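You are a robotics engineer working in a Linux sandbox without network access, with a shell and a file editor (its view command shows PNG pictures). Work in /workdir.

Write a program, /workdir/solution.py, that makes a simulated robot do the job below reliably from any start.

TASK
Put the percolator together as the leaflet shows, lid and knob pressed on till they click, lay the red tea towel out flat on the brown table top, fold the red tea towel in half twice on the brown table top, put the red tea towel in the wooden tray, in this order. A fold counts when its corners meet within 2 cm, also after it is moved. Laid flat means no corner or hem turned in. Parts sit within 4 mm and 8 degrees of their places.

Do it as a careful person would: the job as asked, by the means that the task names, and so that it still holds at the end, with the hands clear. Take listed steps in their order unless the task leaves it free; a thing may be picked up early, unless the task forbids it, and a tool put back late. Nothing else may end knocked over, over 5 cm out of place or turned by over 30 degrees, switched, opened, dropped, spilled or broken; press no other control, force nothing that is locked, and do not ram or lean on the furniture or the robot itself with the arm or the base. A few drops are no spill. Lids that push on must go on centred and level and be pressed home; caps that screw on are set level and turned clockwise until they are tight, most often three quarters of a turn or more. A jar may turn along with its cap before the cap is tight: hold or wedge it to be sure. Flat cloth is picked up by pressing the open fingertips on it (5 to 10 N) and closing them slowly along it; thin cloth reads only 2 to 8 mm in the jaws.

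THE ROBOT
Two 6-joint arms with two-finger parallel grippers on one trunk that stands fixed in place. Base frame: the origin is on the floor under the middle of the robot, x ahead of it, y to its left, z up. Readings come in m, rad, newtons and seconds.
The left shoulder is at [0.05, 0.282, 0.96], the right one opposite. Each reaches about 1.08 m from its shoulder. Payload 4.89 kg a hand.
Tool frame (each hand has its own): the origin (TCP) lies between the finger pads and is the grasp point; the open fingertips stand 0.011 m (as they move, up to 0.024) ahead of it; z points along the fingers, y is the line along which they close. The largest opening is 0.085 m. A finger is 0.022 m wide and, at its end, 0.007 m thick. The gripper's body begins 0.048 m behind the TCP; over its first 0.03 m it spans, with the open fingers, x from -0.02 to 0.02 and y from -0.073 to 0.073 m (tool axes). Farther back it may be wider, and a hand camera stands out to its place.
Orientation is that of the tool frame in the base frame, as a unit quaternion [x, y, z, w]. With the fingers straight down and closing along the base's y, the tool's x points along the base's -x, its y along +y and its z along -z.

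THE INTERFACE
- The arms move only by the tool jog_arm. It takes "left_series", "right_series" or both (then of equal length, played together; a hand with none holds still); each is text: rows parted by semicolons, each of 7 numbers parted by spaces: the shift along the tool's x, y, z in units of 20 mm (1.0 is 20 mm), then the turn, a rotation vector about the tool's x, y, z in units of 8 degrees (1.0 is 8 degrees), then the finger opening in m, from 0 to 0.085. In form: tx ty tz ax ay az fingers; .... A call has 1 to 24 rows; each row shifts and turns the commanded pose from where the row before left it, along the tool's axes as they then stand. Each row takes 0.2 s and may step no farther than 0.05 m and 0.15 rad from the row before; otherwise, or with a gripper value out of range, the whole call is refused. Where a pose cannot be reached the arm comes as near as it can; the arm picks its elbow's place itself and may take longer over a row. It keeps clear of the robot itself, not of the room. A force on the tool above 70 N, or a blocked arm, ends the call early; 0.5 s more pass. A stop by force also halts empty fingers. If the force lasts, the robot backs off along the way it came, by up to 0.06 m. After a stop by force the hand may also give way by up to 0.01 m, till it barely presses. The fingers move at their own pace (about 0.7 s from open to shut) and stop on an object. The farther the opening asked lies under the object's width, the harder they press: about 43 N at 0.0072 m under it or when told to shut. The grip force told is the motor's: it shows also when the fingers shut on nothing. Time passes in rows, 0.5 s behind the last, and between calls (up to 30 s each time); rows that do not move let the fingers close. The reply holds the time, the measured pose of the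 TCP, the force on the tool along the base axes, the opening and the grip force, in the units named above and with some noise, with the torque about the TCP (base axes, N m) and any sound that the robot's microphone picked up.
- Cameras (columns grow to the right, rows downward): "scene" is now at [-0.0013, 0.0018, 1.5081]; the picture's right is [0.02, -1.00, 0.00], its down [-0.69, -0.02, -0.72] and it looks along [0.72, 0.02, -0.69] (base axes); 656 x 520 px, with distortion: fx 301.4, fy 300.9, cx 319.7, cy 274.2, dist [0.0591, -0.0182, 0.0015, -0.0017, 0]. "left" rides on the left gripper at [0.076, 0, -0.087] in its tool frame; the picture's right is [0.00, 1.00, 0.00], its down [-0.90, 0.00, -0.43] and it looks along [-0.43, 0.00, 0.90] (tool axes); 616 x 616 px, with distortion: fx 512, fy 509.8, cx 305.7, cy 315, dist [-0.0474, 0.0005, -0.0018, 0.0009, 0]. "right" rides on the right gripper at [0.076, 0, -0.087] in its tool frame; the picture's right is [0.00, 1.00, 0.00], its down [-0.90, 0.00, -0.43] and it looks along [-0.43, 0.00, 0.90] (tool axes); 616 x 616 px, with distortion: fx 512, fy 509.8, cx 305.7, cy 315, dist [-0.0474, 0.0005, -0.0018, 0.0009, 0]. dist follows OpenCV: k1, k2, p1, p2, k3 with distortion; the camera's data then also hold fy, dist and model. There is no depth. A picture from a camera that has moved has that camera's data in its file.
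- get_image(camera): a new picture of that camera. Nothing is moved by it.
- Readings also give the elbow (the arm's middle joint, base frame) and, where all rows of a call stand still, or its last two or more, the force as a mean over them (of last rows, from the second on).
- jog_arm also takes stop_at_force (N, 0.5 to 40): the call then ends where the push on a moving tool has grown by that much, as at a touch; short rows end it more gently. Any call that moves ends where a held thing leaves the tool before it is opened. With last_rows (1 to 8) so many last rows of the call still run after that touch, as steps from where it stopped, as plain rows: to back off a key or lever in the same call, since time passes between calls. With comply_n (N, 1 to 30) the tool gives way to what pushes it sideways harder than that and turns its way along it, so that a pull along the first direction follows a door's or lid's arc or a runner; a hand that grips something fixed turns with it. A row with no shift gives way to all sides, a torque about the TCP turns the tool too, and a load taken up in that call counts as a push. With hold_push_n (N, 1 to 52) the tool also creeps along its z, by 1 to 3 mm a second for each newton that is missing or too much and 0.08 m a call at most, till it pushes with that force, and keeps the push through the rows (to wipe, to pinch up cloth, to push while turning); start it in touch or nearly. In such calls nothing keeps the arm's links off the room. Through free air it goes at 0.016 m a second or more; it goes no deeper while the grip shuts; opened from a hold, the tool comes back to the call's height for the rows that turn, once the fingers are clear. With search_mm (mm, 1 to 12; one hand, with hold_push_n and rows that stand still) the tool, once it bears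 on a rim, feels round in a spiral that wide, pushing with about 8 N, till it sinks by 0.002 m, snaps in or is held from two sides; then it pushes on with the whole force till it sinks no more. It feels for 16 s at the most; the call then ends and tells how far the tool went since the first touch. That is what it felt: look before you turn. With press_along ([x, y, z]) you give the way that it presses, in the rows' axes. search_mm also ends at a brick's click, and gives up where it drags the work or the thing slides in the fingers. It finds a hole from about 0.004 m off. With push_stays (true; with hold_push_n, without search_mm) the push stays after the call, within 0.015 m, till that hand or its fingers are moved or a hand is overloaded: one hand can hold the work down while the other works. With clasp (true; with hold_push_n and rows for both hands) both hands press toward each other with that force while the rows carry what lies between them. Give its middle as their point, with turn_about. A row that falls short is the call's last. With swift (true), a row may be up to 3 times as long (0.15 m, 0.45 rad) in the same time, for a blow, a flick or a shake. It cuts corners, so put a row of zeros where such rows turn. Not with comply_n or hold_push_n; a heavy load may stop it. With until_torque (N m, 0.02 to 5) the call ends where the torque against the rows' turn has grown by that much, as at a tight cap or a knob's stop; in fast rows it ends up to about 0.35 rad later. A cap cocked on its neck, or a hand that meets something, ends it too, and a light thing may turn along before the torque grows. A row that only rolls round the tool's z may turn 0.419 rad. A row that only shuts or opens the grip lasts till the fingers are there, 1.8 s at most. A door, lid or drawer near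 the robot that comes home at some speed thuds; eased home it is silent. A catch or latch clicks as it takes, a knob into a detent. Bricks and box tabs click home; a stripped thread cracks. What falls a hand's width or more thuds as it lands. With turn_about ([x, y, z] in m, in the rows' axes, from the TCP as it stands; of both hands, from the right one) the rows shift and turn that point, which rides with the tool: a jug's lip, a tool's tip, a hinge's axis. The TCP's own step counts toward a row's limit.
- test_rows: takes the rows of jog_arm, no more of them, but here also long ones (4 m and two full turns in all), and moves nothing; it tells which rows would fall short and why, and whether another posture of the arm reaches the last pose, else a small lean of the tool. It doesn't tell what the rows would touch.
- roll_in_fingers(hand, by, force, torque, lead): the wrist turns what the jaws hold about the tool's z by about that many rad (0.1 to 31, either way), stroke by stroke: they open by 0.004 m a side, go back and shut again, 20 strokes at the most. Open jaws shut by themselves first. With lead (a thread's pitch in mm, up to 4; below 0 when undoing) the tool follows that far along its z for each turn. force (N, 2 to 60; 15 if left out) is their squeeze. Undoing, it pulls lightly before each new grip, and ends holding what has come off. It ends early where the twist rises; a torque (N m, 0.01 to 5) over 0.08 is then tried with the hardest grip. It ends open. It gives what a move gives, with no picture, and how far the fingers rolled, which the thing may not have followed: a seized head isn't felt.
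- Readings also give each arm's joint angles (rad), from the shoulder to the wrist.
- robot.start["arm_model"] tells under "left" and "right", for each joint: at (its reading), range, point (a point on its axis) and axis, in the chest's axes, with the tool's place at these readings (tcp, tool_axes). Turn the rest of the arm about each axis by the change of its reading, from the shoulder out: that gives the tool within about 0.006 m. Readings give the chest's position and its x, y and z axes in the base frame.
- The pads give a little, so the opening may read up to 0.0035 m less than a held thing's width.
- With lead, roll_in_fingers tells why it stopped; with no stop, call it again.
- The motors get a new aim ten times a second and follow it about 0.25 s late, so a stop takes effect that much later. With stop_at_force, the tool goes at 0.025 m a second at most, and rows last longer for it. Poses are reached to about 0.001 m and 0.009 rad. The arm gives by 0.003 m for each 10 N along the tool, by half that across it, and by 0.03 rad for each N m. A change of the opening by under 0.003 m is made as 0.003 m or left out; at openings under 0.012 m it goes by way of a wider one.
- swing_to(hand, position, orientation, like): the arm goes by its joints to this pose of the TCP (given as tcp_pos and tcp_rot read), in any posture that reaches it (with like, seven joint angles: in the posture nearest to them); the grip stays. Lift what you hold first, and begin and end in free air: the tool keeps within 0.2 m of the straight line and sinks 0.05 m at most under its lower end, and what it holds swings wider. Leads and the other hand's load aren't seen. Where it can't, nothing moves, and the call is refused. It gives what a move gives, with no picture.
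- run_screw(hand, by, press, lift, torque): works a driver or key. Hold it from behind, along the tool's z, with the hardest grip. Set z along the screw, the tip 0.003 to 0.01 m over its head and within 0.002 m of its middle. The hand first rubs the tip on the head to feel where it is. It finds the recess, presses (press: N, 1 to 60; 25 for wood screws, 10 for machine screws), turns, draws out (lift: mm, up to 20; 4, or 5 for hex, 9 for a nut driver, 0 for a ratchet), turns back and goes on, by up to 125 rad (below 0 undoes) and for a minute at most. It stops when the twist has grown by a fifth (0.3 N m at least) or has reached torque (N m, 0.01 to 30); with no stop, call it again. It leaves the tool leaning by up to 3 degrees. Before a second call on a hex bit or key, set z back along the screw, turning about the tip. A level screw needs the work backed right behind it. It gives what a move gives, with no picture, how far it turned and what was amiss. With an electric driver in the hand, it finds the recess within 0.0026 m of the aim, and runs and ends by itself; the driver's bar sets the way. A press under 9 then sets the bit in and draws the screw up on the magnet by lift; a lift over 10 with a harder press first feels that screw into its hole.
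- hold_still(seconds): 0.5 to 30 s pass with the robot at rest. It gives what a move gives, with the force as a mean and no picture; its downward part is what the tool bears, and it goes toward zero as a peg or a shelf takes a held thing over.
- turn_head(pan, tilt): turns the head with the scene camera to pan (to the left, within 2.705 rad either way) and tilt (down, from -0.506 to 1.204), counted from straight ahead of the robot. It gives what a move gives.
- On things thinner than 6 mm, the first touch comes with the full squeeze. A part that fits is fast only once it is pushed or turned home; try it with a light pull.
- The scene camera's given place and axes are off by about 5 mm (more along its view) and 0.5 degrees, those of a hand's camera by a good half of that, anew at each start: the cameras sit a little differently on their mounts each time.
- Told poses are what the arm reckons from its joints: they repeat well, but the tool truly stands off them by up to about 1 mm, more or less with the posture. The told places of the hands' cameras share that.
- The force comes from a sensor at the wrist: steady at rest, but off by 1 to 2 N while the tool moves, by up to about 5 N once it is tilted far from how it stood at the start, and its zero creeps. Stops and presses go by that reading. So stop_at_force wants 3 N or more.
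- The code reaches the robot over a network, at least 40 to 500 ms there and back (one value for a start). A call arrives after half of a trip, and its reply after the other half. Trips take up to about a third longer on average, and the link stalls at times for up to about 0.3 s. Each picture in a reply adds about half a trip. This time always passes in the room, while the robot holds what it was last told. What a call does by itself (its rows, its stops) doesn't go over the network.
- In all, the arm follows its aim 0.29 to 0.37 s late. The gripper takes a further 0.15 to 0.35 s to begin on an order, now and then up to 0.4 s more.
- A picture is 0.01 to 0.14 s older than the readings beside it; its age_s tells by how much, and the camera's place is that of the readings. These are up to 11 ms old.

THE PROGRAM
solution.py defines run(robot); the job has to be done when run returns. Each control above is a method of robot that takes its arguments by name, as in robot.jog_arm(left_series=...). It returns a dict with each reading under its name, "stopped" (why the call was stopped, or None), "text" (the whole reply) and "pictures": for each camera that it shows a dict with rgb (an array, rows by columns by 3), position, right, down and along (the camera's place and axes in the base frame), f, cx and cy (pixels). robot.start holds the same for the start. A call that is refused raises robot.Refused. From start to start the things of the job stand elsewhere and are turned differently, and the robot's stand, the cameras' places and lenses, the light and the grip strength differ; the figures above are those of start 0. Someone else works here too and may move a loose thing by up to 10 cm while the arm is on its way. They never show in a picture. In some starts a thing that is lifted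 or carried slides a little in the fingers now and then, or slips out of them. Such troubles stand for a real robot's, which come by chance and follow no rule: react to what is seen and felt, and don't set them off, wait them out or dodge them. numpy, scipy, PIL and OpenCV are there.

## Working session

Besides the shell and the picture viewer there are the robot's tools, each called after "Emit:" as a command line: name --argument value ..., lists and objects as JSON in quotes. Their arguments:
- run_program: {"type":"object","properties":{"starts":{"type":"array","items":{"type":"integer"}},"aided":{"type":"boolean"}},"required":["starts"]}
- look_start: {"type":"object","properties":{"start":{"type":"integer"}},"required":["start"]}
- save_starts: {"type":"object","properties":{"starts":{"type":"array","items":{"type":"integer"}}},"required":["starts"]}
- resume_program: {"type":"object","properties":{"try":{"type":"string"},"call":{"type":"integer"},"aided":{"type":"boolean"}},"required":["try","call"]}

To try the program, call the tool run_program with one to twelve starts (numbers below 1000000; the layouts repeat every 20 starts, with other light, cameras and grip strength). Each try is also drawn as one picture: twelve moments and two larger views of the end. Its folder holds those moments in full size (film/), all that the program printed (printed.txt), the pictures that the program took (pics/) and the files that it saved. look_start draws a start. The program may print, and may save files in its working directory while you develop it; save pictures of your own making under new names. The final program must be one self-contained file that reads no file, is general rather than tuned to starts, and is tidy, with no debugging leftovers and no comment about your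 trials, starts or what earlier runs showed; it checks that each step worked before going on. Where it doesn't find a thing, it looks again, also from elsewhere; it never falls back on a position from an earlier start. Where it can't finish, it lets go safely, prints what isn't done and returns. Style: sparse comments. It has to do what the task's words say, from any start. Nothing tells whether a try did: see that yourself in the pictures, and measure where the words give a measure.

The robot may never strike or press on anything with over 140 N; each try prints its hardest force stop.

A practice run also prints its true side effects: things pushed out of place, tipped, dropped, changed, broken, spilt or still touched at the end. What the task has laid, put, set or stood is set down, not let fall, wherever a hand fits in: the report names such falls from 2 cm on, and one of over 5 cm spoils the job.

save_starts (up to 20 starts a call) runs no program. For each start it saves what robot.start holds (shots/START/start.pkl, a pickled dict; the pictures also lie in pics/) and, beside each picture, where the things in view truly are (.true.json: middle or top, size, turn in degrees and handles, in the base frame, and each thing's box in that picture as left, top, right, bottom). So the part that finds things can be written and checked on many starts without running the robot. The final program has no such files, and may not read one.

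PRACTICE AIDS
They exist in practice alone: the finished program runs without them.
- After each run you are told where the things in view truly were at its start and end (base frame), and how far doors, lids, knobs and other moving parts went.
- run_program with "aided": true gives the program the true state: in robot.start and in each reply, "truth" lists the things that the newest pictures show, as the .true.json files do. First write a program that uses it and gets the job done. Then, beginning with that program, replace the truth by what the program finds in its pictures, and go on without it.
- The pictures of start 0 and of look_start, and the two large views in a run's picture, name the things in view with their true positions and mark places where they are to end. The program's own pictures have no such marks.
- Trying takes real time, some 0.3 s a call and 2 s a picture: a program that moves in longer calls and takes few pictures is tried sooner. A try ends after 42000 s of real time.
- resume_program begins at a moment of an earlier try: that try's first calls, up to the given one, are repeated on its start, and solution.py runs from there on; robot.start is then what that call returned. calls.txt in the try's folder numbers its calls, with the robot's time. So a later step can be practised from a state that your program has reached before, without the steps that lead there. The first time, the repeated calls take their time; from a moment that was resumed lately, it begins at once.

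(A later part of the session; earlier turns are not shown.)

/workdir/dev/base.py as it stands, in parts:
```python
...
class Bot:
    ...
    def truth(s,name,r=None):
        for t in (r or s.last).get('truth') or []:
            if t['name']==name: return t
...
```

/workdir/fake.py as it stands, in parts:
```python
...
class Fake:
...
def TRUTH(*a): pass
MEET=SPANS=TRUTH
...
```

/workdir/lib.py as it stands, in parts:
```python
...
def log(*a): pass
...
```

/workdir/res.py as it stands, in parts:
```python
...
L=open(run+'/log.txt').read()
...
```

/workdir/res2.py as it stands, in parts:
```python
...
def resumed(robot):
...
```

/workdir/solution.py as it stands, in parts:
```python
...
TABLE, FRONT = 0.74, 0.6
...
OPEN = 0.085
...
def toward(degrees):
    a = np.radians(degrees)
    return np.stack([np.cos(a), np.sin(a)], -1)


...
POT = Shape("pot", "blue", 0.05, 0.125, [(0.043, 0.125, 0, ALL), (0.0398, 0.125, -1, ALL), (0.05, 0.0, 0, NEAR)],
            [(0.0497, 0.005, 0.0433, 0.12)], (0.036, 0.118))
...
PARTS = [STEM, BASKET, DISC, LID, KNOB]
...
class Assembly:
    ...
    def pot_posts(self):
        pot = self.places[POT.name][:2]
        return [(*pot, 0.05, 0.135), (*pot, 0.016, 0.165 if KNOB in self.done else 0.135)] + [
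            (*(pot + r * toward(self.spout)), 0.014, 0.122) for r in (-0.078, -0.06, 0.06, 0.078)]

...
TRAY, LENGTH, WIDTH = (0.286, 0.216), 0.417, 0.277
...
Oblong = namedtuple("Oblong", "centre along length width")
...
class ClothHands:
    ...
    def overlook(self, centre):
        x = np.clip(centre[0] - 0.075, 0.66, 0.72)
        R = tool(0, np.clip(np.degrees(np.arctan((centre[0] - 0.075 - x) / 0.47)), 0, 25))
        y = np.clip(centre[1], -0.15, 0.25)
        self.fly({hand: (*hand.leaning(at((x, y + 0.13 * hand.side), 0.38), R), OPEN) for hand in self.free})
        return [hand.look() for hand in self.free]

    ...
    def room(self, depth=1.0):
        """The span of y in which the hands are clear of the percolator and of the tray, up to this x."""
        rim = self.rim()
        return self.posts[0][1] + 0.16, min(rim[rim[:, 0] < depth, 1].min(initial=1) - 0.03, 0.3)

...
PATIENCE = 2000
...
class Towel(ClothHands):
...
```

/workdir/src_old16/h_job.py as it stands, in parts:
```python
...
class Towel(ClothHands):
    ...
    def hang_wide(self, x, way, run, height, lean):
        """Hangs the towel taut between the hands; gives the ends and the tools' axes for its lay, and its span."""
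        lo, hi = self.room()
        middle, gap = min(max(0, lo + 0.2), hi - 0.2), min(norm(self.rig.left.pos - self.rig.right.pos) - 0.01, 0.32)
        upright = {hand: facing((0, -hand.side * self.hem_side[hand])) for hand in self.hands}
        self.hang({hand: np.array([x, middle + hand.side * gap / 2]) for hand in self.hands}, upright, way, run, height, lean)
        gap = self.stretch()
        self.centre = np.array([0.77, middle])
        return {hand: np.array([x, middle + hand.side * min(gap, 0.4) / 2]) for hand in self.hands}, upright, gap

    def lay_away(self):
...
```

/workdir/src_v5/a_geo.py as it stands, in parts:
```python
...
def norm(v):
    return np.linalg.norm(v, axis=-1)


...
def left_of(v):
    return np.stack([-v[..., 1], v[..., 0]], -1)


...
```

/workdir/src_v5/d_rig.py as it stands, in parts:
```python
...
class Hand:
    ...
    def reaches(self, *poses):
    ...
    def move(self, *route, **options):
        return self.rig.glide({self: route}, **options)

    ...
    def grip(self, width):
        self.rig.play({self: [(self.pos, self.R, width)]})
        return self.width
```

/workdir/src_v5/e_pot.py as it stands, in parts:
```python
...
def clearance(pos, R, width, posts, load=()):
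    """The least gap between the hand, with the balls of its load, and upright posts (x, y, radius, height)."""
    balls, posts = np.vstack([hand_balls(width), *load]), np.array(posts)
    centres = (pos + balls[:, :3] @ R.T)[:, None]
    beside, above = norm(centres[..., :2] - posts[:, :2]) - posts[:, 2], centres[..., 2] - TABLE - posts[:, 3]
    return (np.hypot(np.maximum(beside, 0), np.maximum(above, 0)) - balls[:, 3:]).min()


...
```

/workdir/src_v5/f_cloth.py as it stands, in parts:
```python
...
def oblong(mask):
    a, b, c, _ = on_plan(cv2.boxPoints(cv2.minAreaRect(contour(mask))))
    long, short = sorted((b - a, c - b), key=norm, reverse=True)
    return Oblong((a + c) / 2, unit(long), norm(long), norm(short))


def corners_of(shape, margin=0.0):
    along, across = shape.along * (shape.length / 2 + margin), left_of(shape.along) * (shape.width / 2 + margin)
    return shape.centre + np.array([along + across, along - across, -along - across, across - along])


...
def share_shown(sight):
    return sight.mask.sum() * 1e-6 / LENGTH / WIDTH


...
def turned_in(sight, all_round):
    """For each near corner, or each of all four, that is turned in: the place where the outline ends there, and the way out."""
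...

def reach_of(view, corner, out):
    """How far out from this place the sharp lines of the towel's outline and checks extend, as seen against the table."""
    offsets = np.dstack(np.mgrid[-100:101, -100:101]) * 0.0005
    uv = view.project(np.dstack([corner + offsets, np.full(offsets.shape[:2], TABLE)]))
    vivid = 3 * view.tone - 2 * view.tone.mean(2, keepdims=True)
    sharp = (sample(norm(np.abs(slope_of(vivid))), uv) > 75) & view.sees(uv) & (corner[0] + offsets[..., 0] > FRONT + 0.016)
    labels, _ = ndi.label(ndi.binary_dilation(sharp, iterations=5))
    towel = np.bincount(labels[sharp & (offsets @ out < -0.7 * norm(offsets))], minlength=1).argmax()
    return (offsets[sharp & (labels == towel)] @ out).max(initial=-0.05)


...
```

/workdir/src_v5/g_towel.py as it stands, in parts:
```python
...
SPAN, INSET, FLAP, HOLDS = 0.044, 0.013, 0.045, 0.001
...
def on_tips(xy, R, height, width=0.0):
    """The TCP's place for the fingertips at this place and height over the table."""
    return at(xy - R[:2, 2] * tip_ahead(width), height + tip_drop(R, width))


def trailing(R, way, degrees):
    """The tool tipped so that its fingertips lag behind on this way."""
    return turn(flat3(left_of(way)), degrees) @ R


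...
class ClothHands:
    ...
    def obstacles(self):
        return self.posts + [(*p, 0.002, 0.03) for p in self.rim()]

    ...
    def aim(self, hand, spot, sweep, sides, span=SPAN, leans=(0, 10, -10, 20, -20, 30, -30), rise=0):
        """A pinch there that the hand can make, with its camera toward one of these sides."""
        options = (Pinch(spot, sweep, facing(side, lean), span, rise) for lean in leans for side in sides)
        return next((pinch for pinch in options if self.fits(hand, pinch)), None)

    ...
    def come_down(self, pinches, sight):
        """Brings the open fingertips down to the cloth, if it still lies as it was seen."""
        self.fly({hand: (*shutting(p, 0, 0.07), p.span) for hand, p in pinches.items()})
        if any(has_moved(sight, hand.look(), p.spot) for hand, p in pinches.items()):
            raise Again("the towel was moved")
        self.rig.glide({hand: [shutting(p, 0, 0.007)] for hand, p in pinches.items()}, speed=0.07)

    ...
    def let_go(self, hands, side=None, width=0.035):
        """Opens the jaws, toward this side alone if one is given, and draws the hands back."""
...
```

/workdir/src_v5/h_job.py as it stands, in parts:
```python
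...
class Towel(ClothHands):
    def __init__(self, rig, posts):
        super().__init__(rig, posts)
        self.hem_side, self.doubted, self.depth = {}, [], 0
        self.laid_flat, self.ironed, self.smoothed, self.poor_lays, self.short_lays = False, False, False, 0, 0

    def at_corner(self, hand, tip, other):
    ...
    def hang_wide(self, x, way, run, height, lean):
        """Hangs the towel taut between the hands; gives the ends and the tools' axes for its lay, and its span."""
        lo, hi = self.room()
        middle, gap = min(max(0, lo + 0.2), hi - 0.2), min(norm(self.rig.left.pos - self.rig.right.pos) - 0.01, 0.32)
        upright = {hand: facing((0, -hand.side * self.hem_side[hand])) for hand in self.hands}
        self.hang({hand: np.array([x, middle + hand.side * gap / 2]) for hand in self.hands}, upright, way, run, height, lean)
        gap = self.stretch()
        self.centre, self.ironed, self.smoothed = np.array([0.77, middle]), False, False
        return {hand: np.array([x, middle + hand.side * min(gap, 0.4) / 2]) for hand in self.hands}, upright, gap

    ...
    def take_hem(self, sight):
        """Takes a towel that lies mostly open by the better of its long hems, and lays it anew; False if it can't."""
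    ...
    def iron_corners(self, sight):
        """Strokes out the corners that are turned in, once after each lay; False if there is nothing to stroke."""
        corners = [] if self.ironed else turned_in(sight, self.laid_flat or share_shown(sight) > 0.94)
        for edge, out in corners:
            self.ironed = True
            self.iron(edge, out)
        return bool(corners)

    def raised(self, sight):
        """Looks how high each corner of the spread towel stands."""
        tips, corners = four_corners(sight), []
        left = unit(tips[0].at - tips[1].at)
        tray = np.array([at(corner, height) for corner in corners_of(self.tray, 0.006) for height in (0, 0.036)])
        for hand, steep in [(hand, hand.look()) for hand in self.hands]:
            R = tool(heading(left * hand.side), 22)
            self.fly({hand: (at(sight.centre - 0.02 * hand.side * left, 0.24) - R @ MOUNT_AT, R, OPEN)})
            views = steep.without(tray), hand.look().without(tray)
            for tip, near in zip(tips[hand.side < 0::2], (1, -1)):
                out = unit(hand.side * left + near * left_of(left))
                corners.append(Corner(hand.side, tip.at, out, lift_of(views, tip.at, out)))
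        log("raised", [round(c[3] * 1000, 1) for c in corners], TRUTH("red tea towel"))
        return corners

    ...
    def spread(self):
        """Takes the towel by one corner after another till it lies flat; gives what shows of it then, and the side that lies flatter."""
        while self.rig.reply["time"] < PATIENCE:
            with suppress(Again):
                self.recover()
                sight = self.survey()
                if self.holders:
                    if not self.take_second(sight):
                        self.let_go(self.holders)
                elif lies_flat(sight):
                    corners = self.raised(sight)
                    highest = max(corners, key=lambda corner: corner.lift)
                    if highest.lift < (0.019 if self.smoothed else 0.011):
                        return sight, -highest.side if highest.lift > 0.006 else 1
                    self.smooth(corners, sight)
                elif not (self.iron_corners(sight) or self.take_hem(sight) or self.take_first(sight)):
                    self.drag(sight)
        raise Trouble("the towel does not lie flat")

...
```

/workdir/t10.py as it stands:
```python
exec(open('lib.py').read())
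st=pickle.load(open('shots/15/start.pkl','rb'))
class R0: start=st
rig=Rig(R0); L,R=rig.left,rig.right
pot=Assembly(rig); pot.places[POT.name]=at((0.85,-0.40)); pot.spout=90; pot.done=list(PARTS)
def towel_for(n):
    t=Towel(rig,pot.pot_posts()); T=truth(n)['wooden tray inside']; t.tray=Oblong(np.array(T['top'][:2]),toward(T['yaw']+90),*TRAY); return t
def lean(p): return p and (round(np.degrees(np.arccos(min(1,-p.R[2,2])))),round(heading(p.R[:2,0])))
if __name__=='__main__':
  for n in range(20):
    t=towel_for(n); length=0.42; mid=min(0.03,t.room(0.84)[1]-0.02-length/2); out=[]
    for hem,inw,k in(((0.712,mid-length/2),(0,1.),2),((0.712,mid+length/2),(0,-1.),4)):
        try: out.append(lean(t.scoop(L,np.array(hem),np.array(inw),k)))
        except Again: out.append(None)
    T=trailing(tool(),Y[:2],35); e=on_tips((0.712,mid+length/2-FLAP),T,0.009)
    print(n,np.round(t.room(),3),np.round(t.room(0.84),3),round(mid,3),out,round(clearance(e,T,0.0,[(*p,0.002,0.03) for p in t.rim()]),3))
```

View /workdir/v/a.png

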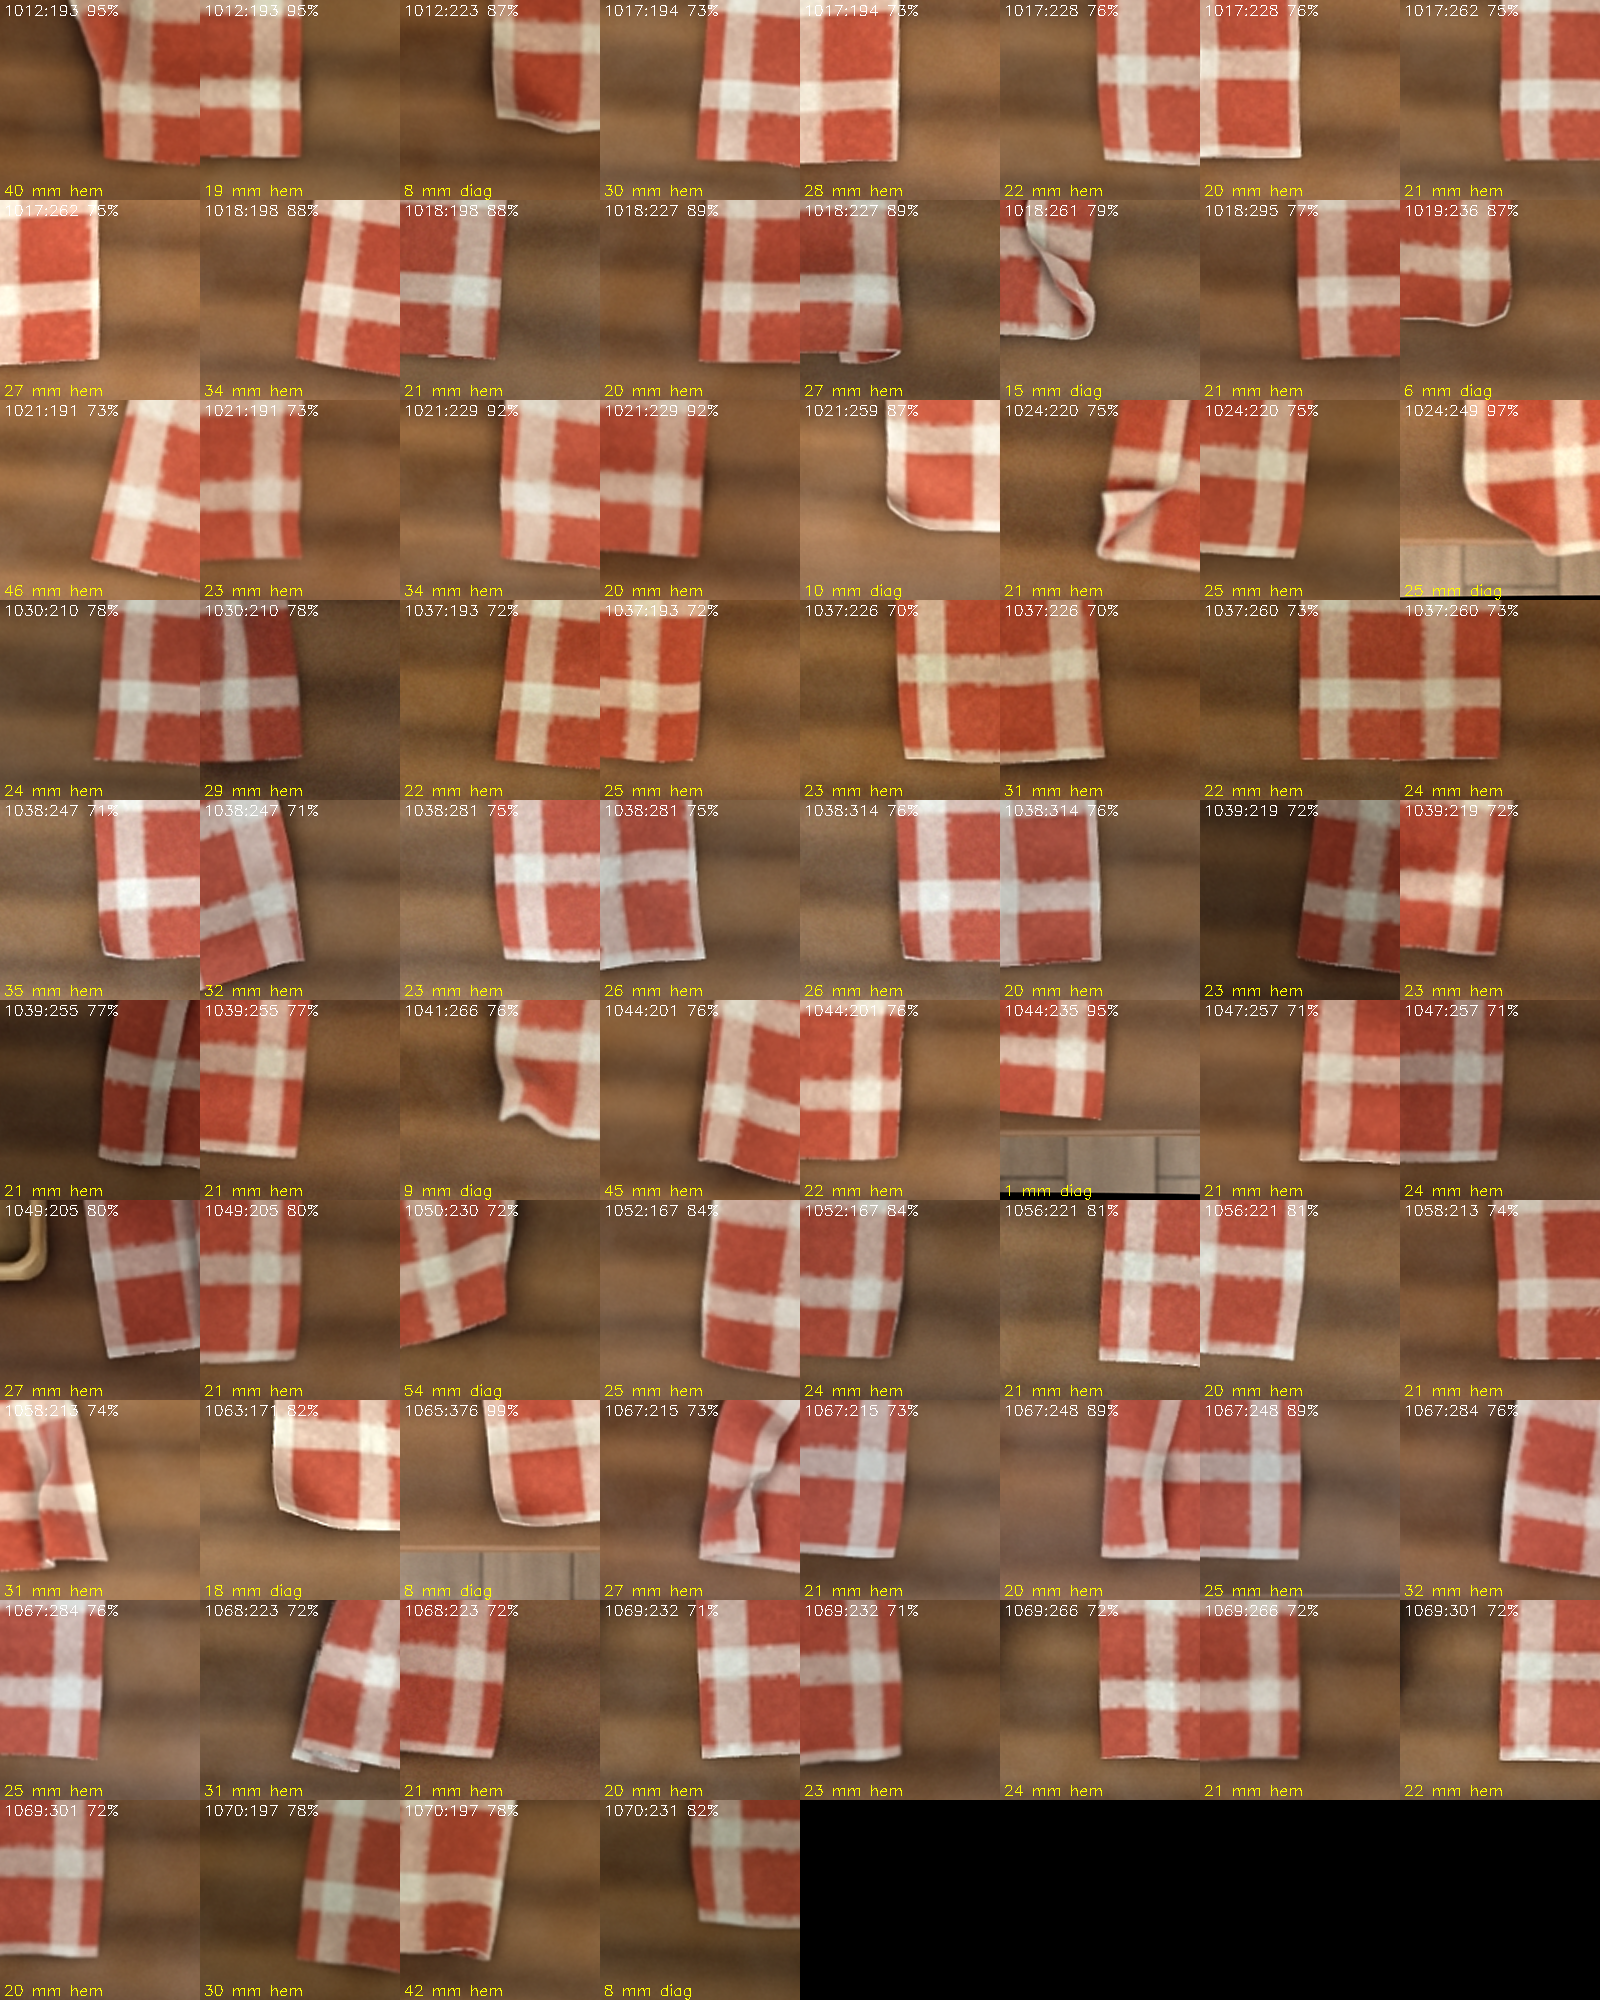

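```bash
cd /workdir && python3 - <<'E'
def sub(f,a,b):
    s=open(f).read(); assert s.count(a)==1,(f,a,s.count(a)); open(f,'w').write(s.replace(a,b))
sub('src/f_cloth.py','''def reach_of(view, corner, out):''','''def dog_ears(sight):
    """For each near corner of which only the tip is bent up: the place of its crease, and the way out."""
    corners = corners_of(oblong(sight.mask))
    ears = [(edge, out, norm(corners - edge).min()) for edge, out in turned_in(sight, False) if np.abs(out).min() > 0.45]
    return [(edge - out * max(0, 0.022 - short), out) for edge, out, short in ears if 0.009 < short < 0.03 and share_shown(sight) > 0.8]


def reach_of(view, corner, out):''')
s=open('src/g_towel.py').read()
s+='''
    def unbend(self, crease, out, sight):
        """Takes a tip that stands up by its faces, and bends it back against its crease."""
        hand = self.rig.left if out[1] > 0 else self.rig.right
        pinch = self.aim(hand, crease, np.zeros(2), (left_of(out), -left_of(out)), leans=[0])
        if pinch is None:
            return
        poses = []
        for back, height, lean in ((0, 0.004, 0), (0.008, 0.03, 30), (0.09, 0.11, 65), (0.008, 0.025, 45)):
            R = trailing(pinch.R, out, lean)
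            poses.append((on_tips(crease - back * out, R, height), R))
        log("unbend", crease, out, hand.reaches(*poses), [round(clearance(*pose, 0.02, self.obstacles()), 3) for pose in poses])
        if hand.reaches(*poses) and min(clearance(*pose, 0.02, self.obstacles()) for pose in poses) > 0.005:
            self.come_down({hand: pinch}, sight)
            hand.move(poses[0], speed=0.07)
            if hand.grip(0) > HOLDS:
                hand.move(*poses[1:], speed=0.08)
            self.let_go([hand], width=0.02)
'''
open('src/g_towel.py','w').write(s)
sub('src/h_job.py','''        self.laid_flat, self.ironed, self.smoothed, self.poor_lays, self.short_lays = False, False, False, 0, 0
''','''        self.laid_flat = self.ironed = self.unbent = self.smoothed = False
        self.poor_lays = self.short_lays = 0
''')
sub('src/h_job.py','''        self.centre, self.ironed, self.smoothed = np.array([0.77, middle]), False, False
''','''        self.centre = np.array([0.77, middle])
        self.ironed = self.unbent = self.smoothed = False
''')
sub('src/h_job.py','''    def raised(self, sight):''','''    def unbend_corners(self, sight):
        """Bends back the tips that stroking has left standing, once after each lay; False if there is none."""
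        ears = [] if self.unbent or self.laid_flat else dog_ears(sight)
        for crease, out in ears:
            self.unbent = True
            self.unbend(crease, out, sight)
        return bool(ears)

    def raised(self, sight):''')
sub('src/h_job.py','''elif not (self.iron_corners(sight) or self.take_hem(sight)''','''elif not (self.iron_corners(sight) or self.unbend_corners(sight) or self.take_hem(sight)''')
E
grep -n "def is_roomy" -B2 -A14 src/*.py; cat lib.py | head -30; cat t41.py | head -40
```

```text
src/a_geo.py-82-
src/a_geo.py-83-
src/a_geo.py:84:def is_roomy(pos, R, elbow, *wrist):
src/a_geo.py-85-    """Whether the hand keeps off its own forearm, and the wrist off the table."""
src/a_geo.py-86-    balls = hand_balls(OPEN)
src/a_geo.py-87-    off_forearm = norm((pos + balls[:, :3] @ R.T)[:, None] - np.linspace(elbow, wrist[0], 20)) - balls[:, 3:]
src/a_geo.py-88-    off_table = norm(np.maximum([(FRONT - x, z - TABLE) for x, _, z in wrist], 0))
src/a_geo.py-89-    return off_forearm.min() > 0.07 and off_table.min() > 0.095
src/a_geo.py-90-
src/a_geo.py-91-
src/a_geo.py-92-class Chain:
src/a_geo.py-93-    """An arm's kinematics."""
src/a_geo.py-94-
src/a_geo.py-95-    def __init__(self, model, chest):
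src/a_geo.py-96-        self.used = [i for i, a in enumerate(model["axis"]) if np.any(a)]
src/a_geo.py-97-        self.zero, self.range, point, axis = (np.array(model[k], float)[self.used] for k in ("at", "range", "point", "axis"))
src/a_geo.py-98-        self.point, self.axis = point + chest, unit(axis)
import glob,pickle,time,sys,os,json
for f in sorted(glob.glob('/workdir/src/[a-y]_*.py')): exec(compile(open(f).read(),f,'exec'))
def log(*a): pass
from vis import load; from mont import mont; from truthlib import truth
np.set_printoptions(precision=4, suppress=True, linewidth=170)
def dots(im,uv,s,col=(0,0,255),r=1):
    for p in uv.reshape(-1,2): cv2.circle(im,tuple(((p+.5)*s-.5).round().astype(int)),r,col,-1)
def picfile(run,n):
    import re
    ns=[int(m) for m in re.findall(r'  pic (\d+) ',open('runs/%s/log.txt'%run).read())]
    return [f for f in sorted(glob.glob('runs/%s/pics/*.png'%run)) if '/000_' not in f][ns.index(int(n))]
def TRUTH(*a): pass
# kinematic check of righting over places and headings: t41.py PART TILT N...
exec(open('fake.py').read().split("if __name__=='__main__':\n  for n")[0])
import json
names={'percolator pot':'pot','pump stem':'pump stem','grounds basket':'basket','spreader disc':'spreader disc','percolator lid':'lid','lid knob':'knob'}
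ok=bad=0; rng=np.random.default_rng(1); its=[]; FAILS=[]; H=[]; XS=[]; LE=[]
job={'stem':JOBS[0],'basket':JOBS[1],'knob':JOBS[4],'disc':JOBS[2],'lid':JOBS[3]}[sys.argv[1]]; shape=job.shape; tilt=np.radians(float(sys.argv[2]))
for n in map(int,sys.argv[3:]):
    d=json.load(open('shots/%d/pics/000_scene.true.json'%n)); d=d if isinstance(d,list) else d['things']
    for k in range(3):
        f=Fake(); f.taut=1; rig.robot=f; rig.reply=f.r; L.asked=R.asked=OPEN
        A=Assembly(rig); A.done=PARTS[:PARTS.index(shape)]
        for t in d:
            if t['name'] in names: A.places[names[t['name']]]=at(t['centre'])
            if t['name']=='percolator pot': A.spout=t['yaw']
        f.posts=A.posts(shape)+[(FRONT+50,0,50,0)]
        while 1:
            h=rng.uniform(0,360); axis=np.r_[toward(h)*np.sin(tilt),np.cos(tilt)]; u=rng.uniform()
            foot=at(u*A.places[shape.name][:2]+(1-u)*A.places['pot'][:2]+rng.normal(size=2)*0.04,shape.radius*np.sin(tilt) if tilt<2.5 else -shape.top*np.cos(tilt)+0.009*np.sin(tilt))
            pts=((0,0.02),(0.06,0.01),(0.116,0.004)) if shape is STEM else ((shape.top/2,shape.radius),)
            if all(norm((foot+s*axis)[:2]-p[:2])>p[2]+r for p in A.posts(shape) for s,r in pts) and 0.62<(foot+shape.top*axis)[0]<0.98 and 0.62<foot[0]<0.98: break
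        A.fallen=Pose(foot,axis,1); t0=time.time(); got=[]
        globals()['log']=lambda *a: got.append(a)
        g0=R.grip
        try:
            for it in range(4):
                w=A.plan_righting(shape,A.fallen)[0]
                type(R).width=property(lambda s:w)
                A.turn_up(shape); g=[g for g in got if g[0]=='right'][-1]
                A.fallen=Pose(g[5],g[6],1); R.move((at(R.pos,0.22),)); A.travel(at(g[5],0.31),tool(0,3))
                if g[6][2]>(0.5 if shape in (LID,DISC) else 0.9): LE.append((int(norm(g[2][:3])),int(g[2][3]),int(norm(g[4][:3])),int(g[4][3]))); break
            ok+=it<3; its.append(it); H+=[round(g[1],3) for g in got if g[0]=='height']; XS.append(round(g[5][0],2))
            if it>1 or f.bad: print(n,foot[:2].round(2),round(h),it,[(g[2].round(),g[3].round(2),g[4].round()) for g in got if g[0]=='right'][:1],f.low[0],len(f.bad),f.bad[:1],'%.1fs'%(time.time()-t0))
        except Trouble as e: bad+=1; FAILS.append((dict(A.places),A.spout,list(A.done),Pose(foot,axis,1))); print(n,foot[:2].round(2),round(h),'FAIL',it,'pot',norm(foot[:2]-A.places['pot'][:2]).round(3),'%.1fs'%(time.time()-t0))
print(sys.argv[1:3],ok,bad,np.bincount(its))
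print('H',np.array(H));print('X',np.array(XS));print('lean',LE)

im=np.full((420*((len(FAILS)+3)//4),420*4,3),255,np.uint8)
for i,(pl,sp,done,fa) in enumerate(FAILS):
    A.places,A.spout,A.done=pl,sp,done; c=fa.foot+fa.axis*shape.top/2; sub=np.full((420,420,3),255,np.uint8)
    px=lambda p:(int(210-(p[1]-c[1])*1000),int(210-(p[0]-c[0])*1000))
```

```bash
cd /workdir && sed -n 98,120p src/a_geo.py; cat fake.py | head -50
```

```text
        self.point, self.axis = point + chest, unit(axis)
        self.tcp = np.array(model["tcp"]) + chest
        self.axes = Rot.from_matrix(np.array(model["tool_axes"]).T).as_matrix()

    def forward(self, q):
        R, t, points, axes = np.eye(3), np.zeros(3), [], []
        for T, p, a in zip(Rot.from_rotvec(self.axis * (q - self.zero)[:, None]).as_matrix(), self.point, self.axis):
            points.append(R @ p + t)
            axes.append(R @ a)
            t, R = t + R @ (p - T @ p), R @ T
        return R @ self.tcp + t, R @ self.axes, np.array(points), np.array(axes)

    def solve(self, pos, R, q):
        """Joint angles near q for the pose, or None where it is out of reach, close to a singular posture or cramped."""
        for _ in range(25):
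            p0, R0, points, axes = self.forward(q)
            miss = np.r_[pos - p0, 0.3 * Rot.from_matrix(R @ R0.T).as_rotvec()]
            J = np.vstack([np.cross(axes, p0 - points).T, 0.3 * axes.T])
            if norm(miss) < 5e-4:
                return q if abs(q[2]) > 0.3 and abs(np.sin(q[4])) > 0.3 and is_roomy(pos, R, *points[2:5]) else None
            step = np.linalg.solve(J.T @ J + 1e-4 * np.eye(len(q)), J.T @ miss)
            q = np.clip(q + step * min(1, 0.4 / np.abs(step).max()), self.range[:, 0] + 0.06, self.range[:, 1] - 0.06)
        return None
# kinematic stand-in for the robot: catches code errors, over-long rows and poses out of reach
exec(open('t10.py').read().split("if __name__")[0])
def arm_balls(h,r):
    p,M,pts,ax=h.chain.forward(np.array(r[h.name+'_joint angles'])[h.chain.used])
    p=np.array(r[h.name+'_tcp_pos']); b=hand_balls(min(OPEN,float(r[h.name+'_width']))); b[:,:3]=p+b[:,:3]@M.T
    k=np.vstack([np.linspace(pts[i],pts[i+1],8) for i in (2,3,4)]+[np.linspace(pts[5],p-0.16*M[:,2],4)])
    return np.vstack([b,np.c_[k,np.full(len(k),0.05)]])
def arm_gap(r):
    a,b=arm_balls(L,r),arm_balls(R,r); d=norm(a[:,None,:3]-b[:,:3])-a[:,None,3]-b[:,3]; i,j=np.unravel_index(d.argmin(),d.shape)
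    return round(float(d.min()),3),int(i),int(j)
class Fake:
    class Refused(Exception): pass
    def __init__(s): s.start=dict(st); s.r=dict(st); s.t=0; s.bad=[]; s.grab=0.007; s.low=(9,); s.gap=(9,)
    def jog_arm(s,**kw):
        text=''
        for h in(L,R):
            if h.name+'_series' not in kw: continue
            rows=kw[h.name+'_series']
            if not rows: continue
            p=np.array(s.r[h.name+'_tcp_pos'],float); M=Rot.from_quat(s.r[h.name+'_tcp_rot']).as_matrix(); q=np.array(s.r[h.name+'_joint angles'],float)
            rows=[np.array(r.split(),float) for r in rows.split(';')]; assert len(rows)<=24
            for r in rows:
                assert norm(r[:3])*0.02<=0.05 and np.radians(norm(r[3:6])*8)<=0.15 and 0<=r[6]<=0.085,r
                p=p+M@r[:3]*0.02; M=M@Rot.from_rotvec(r[3:6]*8,degrees=True).as_matrix()
                k=h.chain.solve(p,M,q[h.chain.used])
                if k is None: s.bad.append((h.name,p.round(3).tolist(),round(np.degrees(np.arccos(min(1,-M[2,2]))))))
                else: q[h.chain.used]=k
                s.low=min(s.low,(round(float(clearance(p,M,r[6],s.posts)),3),h.name,p.round(3).tolist(),round(heading(M[:2,0]))))
            s.r.update({h.name+'_tcp_pos':p,h.name+'_tcp_rot':Rot.from_matrix(M).as_quat(),h.name+'_joint angles':q,h.name+'_width':r[6] or s.grab})
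        s.t+=0.2*len(rows)+0.5
        s.gap=min(s.gap,arm_gap(s.r)+(round(s.t),))
        if kw.get('stop_at_force')==4 and 'left_series' in kw and 'right_series' in kw and norm(s.r['left_tcp_pos']-s.r['right_tcp_pos'])>s.taut: return dict(s.r,text='',stopped='force')
        return dict(s.r,text=text,stopped=None)
    def hold_still(s,seconds): return dict(s.r,text='',stopped=None)
    def get_image(s,camera): return {'pictures':st['pictures']}
def SHOT(*a): pass
SCENE=SHOT
def TRUTH(*a): pass
MEET=SPANS=TRUTH
corner_near=lambda v,g,*a:g
lift_of=lambda *a:0
has_moved=lambda *a:False
see_tray=lambda *a:None
see_tail=lambda *a:(np.array([0.73,0.1]),toward(88))
def rect(c,l,w,yaw=90):
    m=np.zeros(PLAN_SIZE,np.uint8); k=corners_of(Oblong(np.array(c),toward(yaw),l,w)); cv2.fillPoly(m,[((k-PLAN_AT)*1000)[:,::-1].round().astype(np.int32)],1)
    tips=[Tip(k[i],[unit(k[i-1]-k[i]),unit(k[(i+1)%4]-k[i])],90,0.5) for i in range(4)]
    return Sight(m>0,np.ones(PLAN_SIZE,bool),True,np.array(c),tips)
def trial(n,name,fn,taut=0.36):
    if os.environ.get('ONLY') and name not in os.environ['ONLY'].split(): return
```

```bash
cd /workdir && cat > t74.py <<'E'
# kinematic check of unbend
exec(open('fake.py').read().split("if __name__=='__main__':\n  for n")[0])
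rng=np.random.default_rng(0); made={1:0,-1:0}; skipped={1:[],-1:[]}; low=9; gap=9
for n in range(20):
    T=truth(n)['wooden tray inside']
    for side in (1,-1):
        f=Fake(); f.taut=1; f.grab=0.0017; rig.robot=f; rig.reply=f.r; L.asked=R.asked=OPEN
        A=Assembly(rig); A.places[POT.name]=np.array([0.85,-0.45,0.74]); A.spout=rng.uniform(0,360); A.done=list(PARTS)
        t=Towel(rig,A.pot_posts()); t.tray=Oblong(np.array(T['top'][:2]),toward(T['yaw']+90),*TRAY)
        f.posts=t.obstacles()+[(FRONT+50,0,50,-0.004)]
        lo,hi=t.room(); mid=min(max(0,lo+0.2),hi-0.2)
        crease=np.array([rng.uniform(0.69,0.73),mid+side*0.195+rng.normal()*0.008]); out=toward(side*135+rng.normal()*5)
        t.overlook(np.array([0.8,mid])); t0=f.t
        t.unbend(crease,out,None); moved=f.t>t0
        t.overlook(np.array([0.8,mid]))
        if moved: made[side]+=1; low=min(low,f.low[0]); gap=min(gap,f.gap[0])
        else: skipped[side].append((n,crease.round(3)))
        if f.bad: print(n,side,f.bad[:3])
print(made,skipped,low,gap)
E
python3 t74.py; cat > dev/y7.py <<'E'
def run(robot):
    rig,pot,t=resumed(robot); t.centre=np.array([0.78,0.0]); t.laid_flat=True; t.ironed=True
    global PATIENCE; PATIENCE=1300
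    try:
        t.run(); log('DONE',TRUTH("red tea towel"),MEET())
    except (Again,Trouble) as why: log('STOP',why)
E
python3 res2.py 074_start1067 dev/y7.py; cp solution.py dev/sol_y7.py; cp clean_v5.py solution.py; cat build.py
```

```text
{1: 19, -1: 20} {1: [(9, array([0.728, 0.202]))], -1: []} 0.008 0.103
# clean build: src/ without the development lines -> solution.py
import ast, glob, re, builtins, sys
text=''.join(open(f).read() for f in sorted(glob.glob('/workdir/src/[a-z]_*.py')))
text=''.join(l for l in text.splitlines(True) if not re.match(r'\s*(log|SHOT|SCENE)\(',l))
tree=ast.parse(text)
loads=[n.id for n in ast.walk(tree) if isinstance(n,ast.Name) and isinstance(n.ctx,ast.Load)]
attrs=[n.attr for n in ast.walk(tree) if isinstance(n,ast.Attribute) and isinstance(n.ctx,ast.Load)]
stores={n.id for n in ast.walk(tree) if isinstance(n,ast.Name) and not isinstance(n.ctx,ast.Load)}
defs={n.name for n in ast.walk(tree) if isinstance(n,(ast.FunctionDef,ast.ClassDef))}
args={n.arg for n in ast.walk(tree) if isinstance(n,ast.arg)}|{n.name for n in ast.walk(tree) if isinstance(n,ast.ExceptHandler)}
imps={(a.asname or a.name) for n in ast.walk(tree) if isinstance(n,(ast.Import,ast.ImportFrom)) for a in n.names}
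print('undefined',set(loads)-stores-defs-args-imps-set(dir(builtins)))
print('unused',{d for d in defs|imps|stores if d not in loads and d not in attrs and d not in('run','__init__','_')})
print('attrs never read',{n.attr for n in ast.walk(tree) if isinstance(n,ast.Attribute) and isinstance(n.ctx,ast.Store)}-set(attrs))
for f in ast.walk(tree):
    if isinstance(f,ast.FunctionDef):
        names=[n for n in ast.walk(f) if isinstance(n,ast.Name)]
        u=({n.id for n in names if isinstance(n.ctx,ast.Store)}|{a.arg for a in f.args.args})-{n.id for n in names if isinstance(n.ctx,ast.Load)}-{'_','self'}
        if u: print('unused in',f.name,u)
print(len(text.splitlines()),'lines; longest',max(map(len,text.splitlines())))
open(sys.argv[1] if len(sys.argv)>1 else '/workdir/solution.py','w').write(text)
```

```bash
cd /workdir; cp dev/sol_y7.py solution.py
```

```text
(no output)
```

Emit:
resume_program --try "074_start1067" --call 389 --aided true

```text
start 1067: the program ran to its end; ended at 1215 s after 211 calls; force stops 0; side effects: none; picture: runs/079_start1067/film.png
truly, at the start (base frame, m): percolator pot middle [0.893, -0.164, 0.802], turned 98.0 degrees; pump stem middle [0.794, -0.404, 0.798], turned -3.0 degrees; grounds basket middle [0.752, -0.066, 0.759], turned 169.0 degrees; spreader disc middle [0.877, -0.39, 0.747], turned 159.0 degrees; percolator lid middle [0.752, -0.27, 0.754], turned 13.0 degrees; lid knob middle [0.764, -0.153, 0.753], turned 72.0 degrees; red tea towel middle [0.856, 0.155, 0.757], its own corners [[0.768, 0.169, 0.741], [0.867, 0.187, 0.742], [1.019, 0.205, 0.741], [0.848, 0.041, 0.741]], 29% lying open; brown table top top [0.91, 0.1, 0.74], turned -90.0 degrees; wooden tray inside top [0.851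, 0.428, 0.744], turned -120.0 degrees
truly, at the end (base frame, m): percolator pot middle [0.848, -0.457, 0.802], turned 98.0 degrees; percolator lid middle [0.849, -0.459, 0.873], turned 18.0 degrees; lid knob middle [0.849, -0.459, 0.89], turned 67.0 degrees; red tea towel middle [0.84, 0.438, 0.748], its own corners [[0.794, 0.545, 0.751], [0.8, 0.549, 0.745], [0.8, 0.546, 0.747], [0.799, 0.55, 0.747]], 27% lying open; brown table top top [0.91, 0.1, 0.74], turned -90.0 degrees; wooden tray inside top [0.851, 0.428, 0.744], turned -120.0 degrees; wooden tray middle [0.851, 0.428, 0.755], turned -120.0 degrees
```

```bash
cd /workdir && cp clean_v5.py solution.py; cut -c1-300 runs/079_start1067/log.txt | grep "unbend\|iron\|== hem\|flat?\|raised\|folded?\|DONE\|STOP \|AGAIN\|stowed"; grep -o "MEET.*" runs/079_start1067/log.txt | tail -3
```

```text
876.8 flat? 0.992 [0.419  0.3909 0.2768 0.2739 0.4993 0.4795] [(89, np.float64(0.77)), (89, np.float64(0.57)), (90, -0.5), (94, np.float64(0.58))] {'own_corners': [[0.918, -0.208, 0.742], [0.645, -0.212, 0.741], [0.641, 0.207, 0.741], [0.897, 0.18, 0.741]], 'lies_open': 1.0, 'top_z': 0.752}
876.8 == hem True False [(array([0.6416, 0.2067]), np.float64(0.77)), (array([ 0.645 , -0.2123]), np.float64(0.57)), (array([0.9174, 0.1823]), -0.5), (array([ 0.9188, -0.2086]), np.float64(0.58))]
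923.4 flat? 0.872 [0.3937 0.4179 0.2405 0.2432 0.4612 0.4831] [(90, -0.5), (96, np.float64(0.57)), (82, np.float64(0.41)), (86, np.float64(0.35))] {'own_corners': [[0.691, -0.211, 0.741], [0.898, -0.203, 0.751], [0.889, 0.209, 0.744], [0.696, 0.182, 0.757]], 'lies_open': 0.89, 'top_z': 0.757}
923.4 iron [0.695  0.1901] [-0.7242  0.6896] 0.082
944.5 flat? 0.874 [0.4026 0.4187 0.2368 0.2425 0.4697 0.481 ] [(90, -0.5), (98, np.float64(0.51)), (86, np.float64(0.54)), (85, np.float64(0.37))] {'own_corners': [[0.688, -0.202, 0.741], [0.894, -0.192, 0.751], [0.877, 0.219, 0.744], [0.677, 0.2, 0.76]], 'lies_open': 0.89, 'top_z': 0.76}
944.5 unbend [0.6834 0.1982] [-0.739   0.6737] True [np.float64(0.148), np.float64(0.143), np.float64(0.164), np.float64(0.133)]
966.0 flat? 0.877 [0.4135 0.42   0.24   0.2424 0.4807 0.4823] [(98, np.float64(0.3)), (97, np.float64(0.55)), (81, np.float64(0.26)), (85, np.float64(0.36))] {'own_corners': [[0.688, -0.202, 0.741], [0.894, -0.191, 0.751], [0.875, 0.221, 0.744], [0.67, 0.207, 0.752]], 'lies_open': 0.89, 'top_z': 0.7
966.0 == hem True True [(array([0.671 , 0.2112]), np.float64(0.3)), (array([ 0.6885, -0.2019]), np.float64(0.55)), (array([0.9105, 0.2263]), np.float64(0.26)), (array([ 0.9307, -0.1933]), np.float64(0.36))]
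1015.7 flat? 0.997 [0.4179 0.4151 0.277  0.2748 0.4973 0.5019] [(96, np.float64(0.62)), (86, np.float64(0.63)), (91, np.float64(0.6)), (91, np.float64(0.54))] {'own_corners': [[0.642, -0.207, 0.741], [0.916, -0.197, 0.741], [0.907, 0.216, 0.745], [0.634, 0.208, 0.75]], 'lies_open': 1.0, 'top_z': 0.7
1024.9 raised [np.float64(8.9), np.float64(4.4), np.float64(1.3), np.float64(3.2)] {'own_corners': [[0.642, -0.207, 0.741], [0.916, -0.197, 0.741], [0.907, 0.216, 0.745], [0.634, 0.208, 0.75]], 'lies_open': 1.0, 'top_z': 0.75}
1087.7 folded? [2.268 0.924] 0.98 ('W', array([207., 206., 207.]), 'D', array([278., 279., 278.])) {'own_corners': [[0.627, 0.075, 0.741], [0.903, 0.089, 0.742], [0.901, 0.088, 0.747], [0.629, 0.072, 0.752]], 'lies_open': 0.51, 'top_z': 0.752} MEET [  5  12 273 274 275 276]
1157.9 folded? [8.28   1.2193] 0.964 ('W', array([139., 138., 137.]), 'D', array([211., 211., 213.])) {'own_corners': [[0.635, 0.047, 0.747], [0.639, 0.045, 0.741], [0.64, 0.043, 0.743], [0.636, 0.05, 0.741]], 'lies_open': 0.27, 'top_z': 0.759} MEET [3 6 7 7 8 8]
1194.5 raised [(array([ 0.6934, -0.0245,  1.0091]), 4.0)] {'own_corners': [[0.695, -0.014, 1.018], [0.697, -0.013, 1.011], [0.696, -0.016, 1.011], [0.696, -0.011, 1.018]], 'lies_open': 0.09, 'top_z': 1.018} MEET [3 3 7 7 7 9]
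1215.2 stowed? [0.1164 0.0806]
1215.2 folded? [1.9795 0.9022] 0.96 ('W', array([139., 138., 136.]), 'D', array([205., 205., 206.])) {'own_corners': [[0.794, 0.545, 0.751], [0.8, 0.549, 0.745], [0.8, 0.546, 0.747], [0.799, 0.55, 0.747]], 'lies_open': 0.27, 'top_z': 0.761} MEET [2 4 4 7 8 9]
1215.2 DONE {'own_corners': [[0.794, 0.545, 0.751], [0.8, 0.549, 0.745], [0.8, 0.546, 0.747], [0.799, 0.55, 0.747]], 'lies_open': 0.27, 'top_z': 0.761} MEET [2 4 4 7 8 9]
MEET [ 2  7  7  9  9 10]
MEET [2 4 4 7 8 9]
MEET [2 4 4 7 8 9]
```

```bash
cd /workdir && python3 build.py && cp solution.py clean_v6.py && cp -r src src_v6 && diff clean_v5.py clean_v6.py
```

```text
undefined set()
unused set()
attrs never read set()
2013 lines; longest 147
1238a1239,1245
> def dog_ears(sight):
>     """For each near corner of which only the tip is bent up: the place of its crease, and the way out."""
>     corners = corners_of(oblong(sight.mask))
>     ears = [(edge, out, norm(corners - edge).min()) for edge, out in turned_in(sight, False) if np.abs(out).min() > 0.45]
>     return [(edge - out * max(0, 0.022 - short), out) for edge, out, short in ears if 0.009 < short < 0.03 and share_shown(sight) > 0.8]
> 
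> 
1575a1583,1599
>     def unbend(self, crease, out, sight):
>         """Takes a tip that stands up by its faces, and bends it back against its crease."""
>         hand = self.rig.left if out[1] > 0 else self.rig.right
>         pinch = self.aim(hand, crease, np.zeros(2), (left_of(out), -left_of(out)), leans=[0])
>         if pinch is None:
>             return
>         poses = []
>         for back, height, lean in ((0, 0.004, 0), (0.008, 0.03, 30), (0.09, 0.11, 65), (0.008, 0.025, 45)):
>             R = trailing(pinch.R, out, lean)
>             poses.append((on_tips(crease - back * out, R, height), R))
>         if hand.reaches(*poses) and min(clearance(*pose, 0.02, self.obstacles()) for pose in poses) > 0.005:
>             self.come_down({hand: pinch}, sight)
>             hand.move(poses[0], speed=0.07)
>             if hand.grip(0) > HOLDS:
>                 hand.move(*poses[1:], speed=0.08)
>             self.let_go([hand], width=0.02)
> 
1594c1618,1619
<         self.laid_flat, self.ironed, self.smoothed, self.poor_lays, self.short_lays = False, False, False, 0, 0
---
>         self.laid_flat = self.ironed = self.unbent = self.smoothed = False
>         self.poor_lays = self.short_lays = 0
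1654c1679,1680
<         self.centre, self.ironed, self.smoothed = np.array([0.77, middle]), False, False
---
>         self.centre = np.array([0.77, middle])
>         self.ironed = self.unbent = self.smoothed = False
1723a1750,1757
>     def unbend_corners(self, sight):
>         """Bends back the tips that stroking has left standing, once after each lay; False if there is none."""
>         ears = [] if self.unbent or self.laid_flat else dog_ears(sight)
>         for crease, out in ears:
>             self.unbent = True
>             self.unbend(crease, out, sight)
>         return bool(ears)
> 
1797c1831
<                 elif not (self.iron_corners(sight) or self.take_hem(sight) or self.take_first(sight)):
---
>                 elif not (self.iron_corners(sight) or self.unbend_corners(sight) or self.take_hem(sight) or self.take_first(sight)):
```

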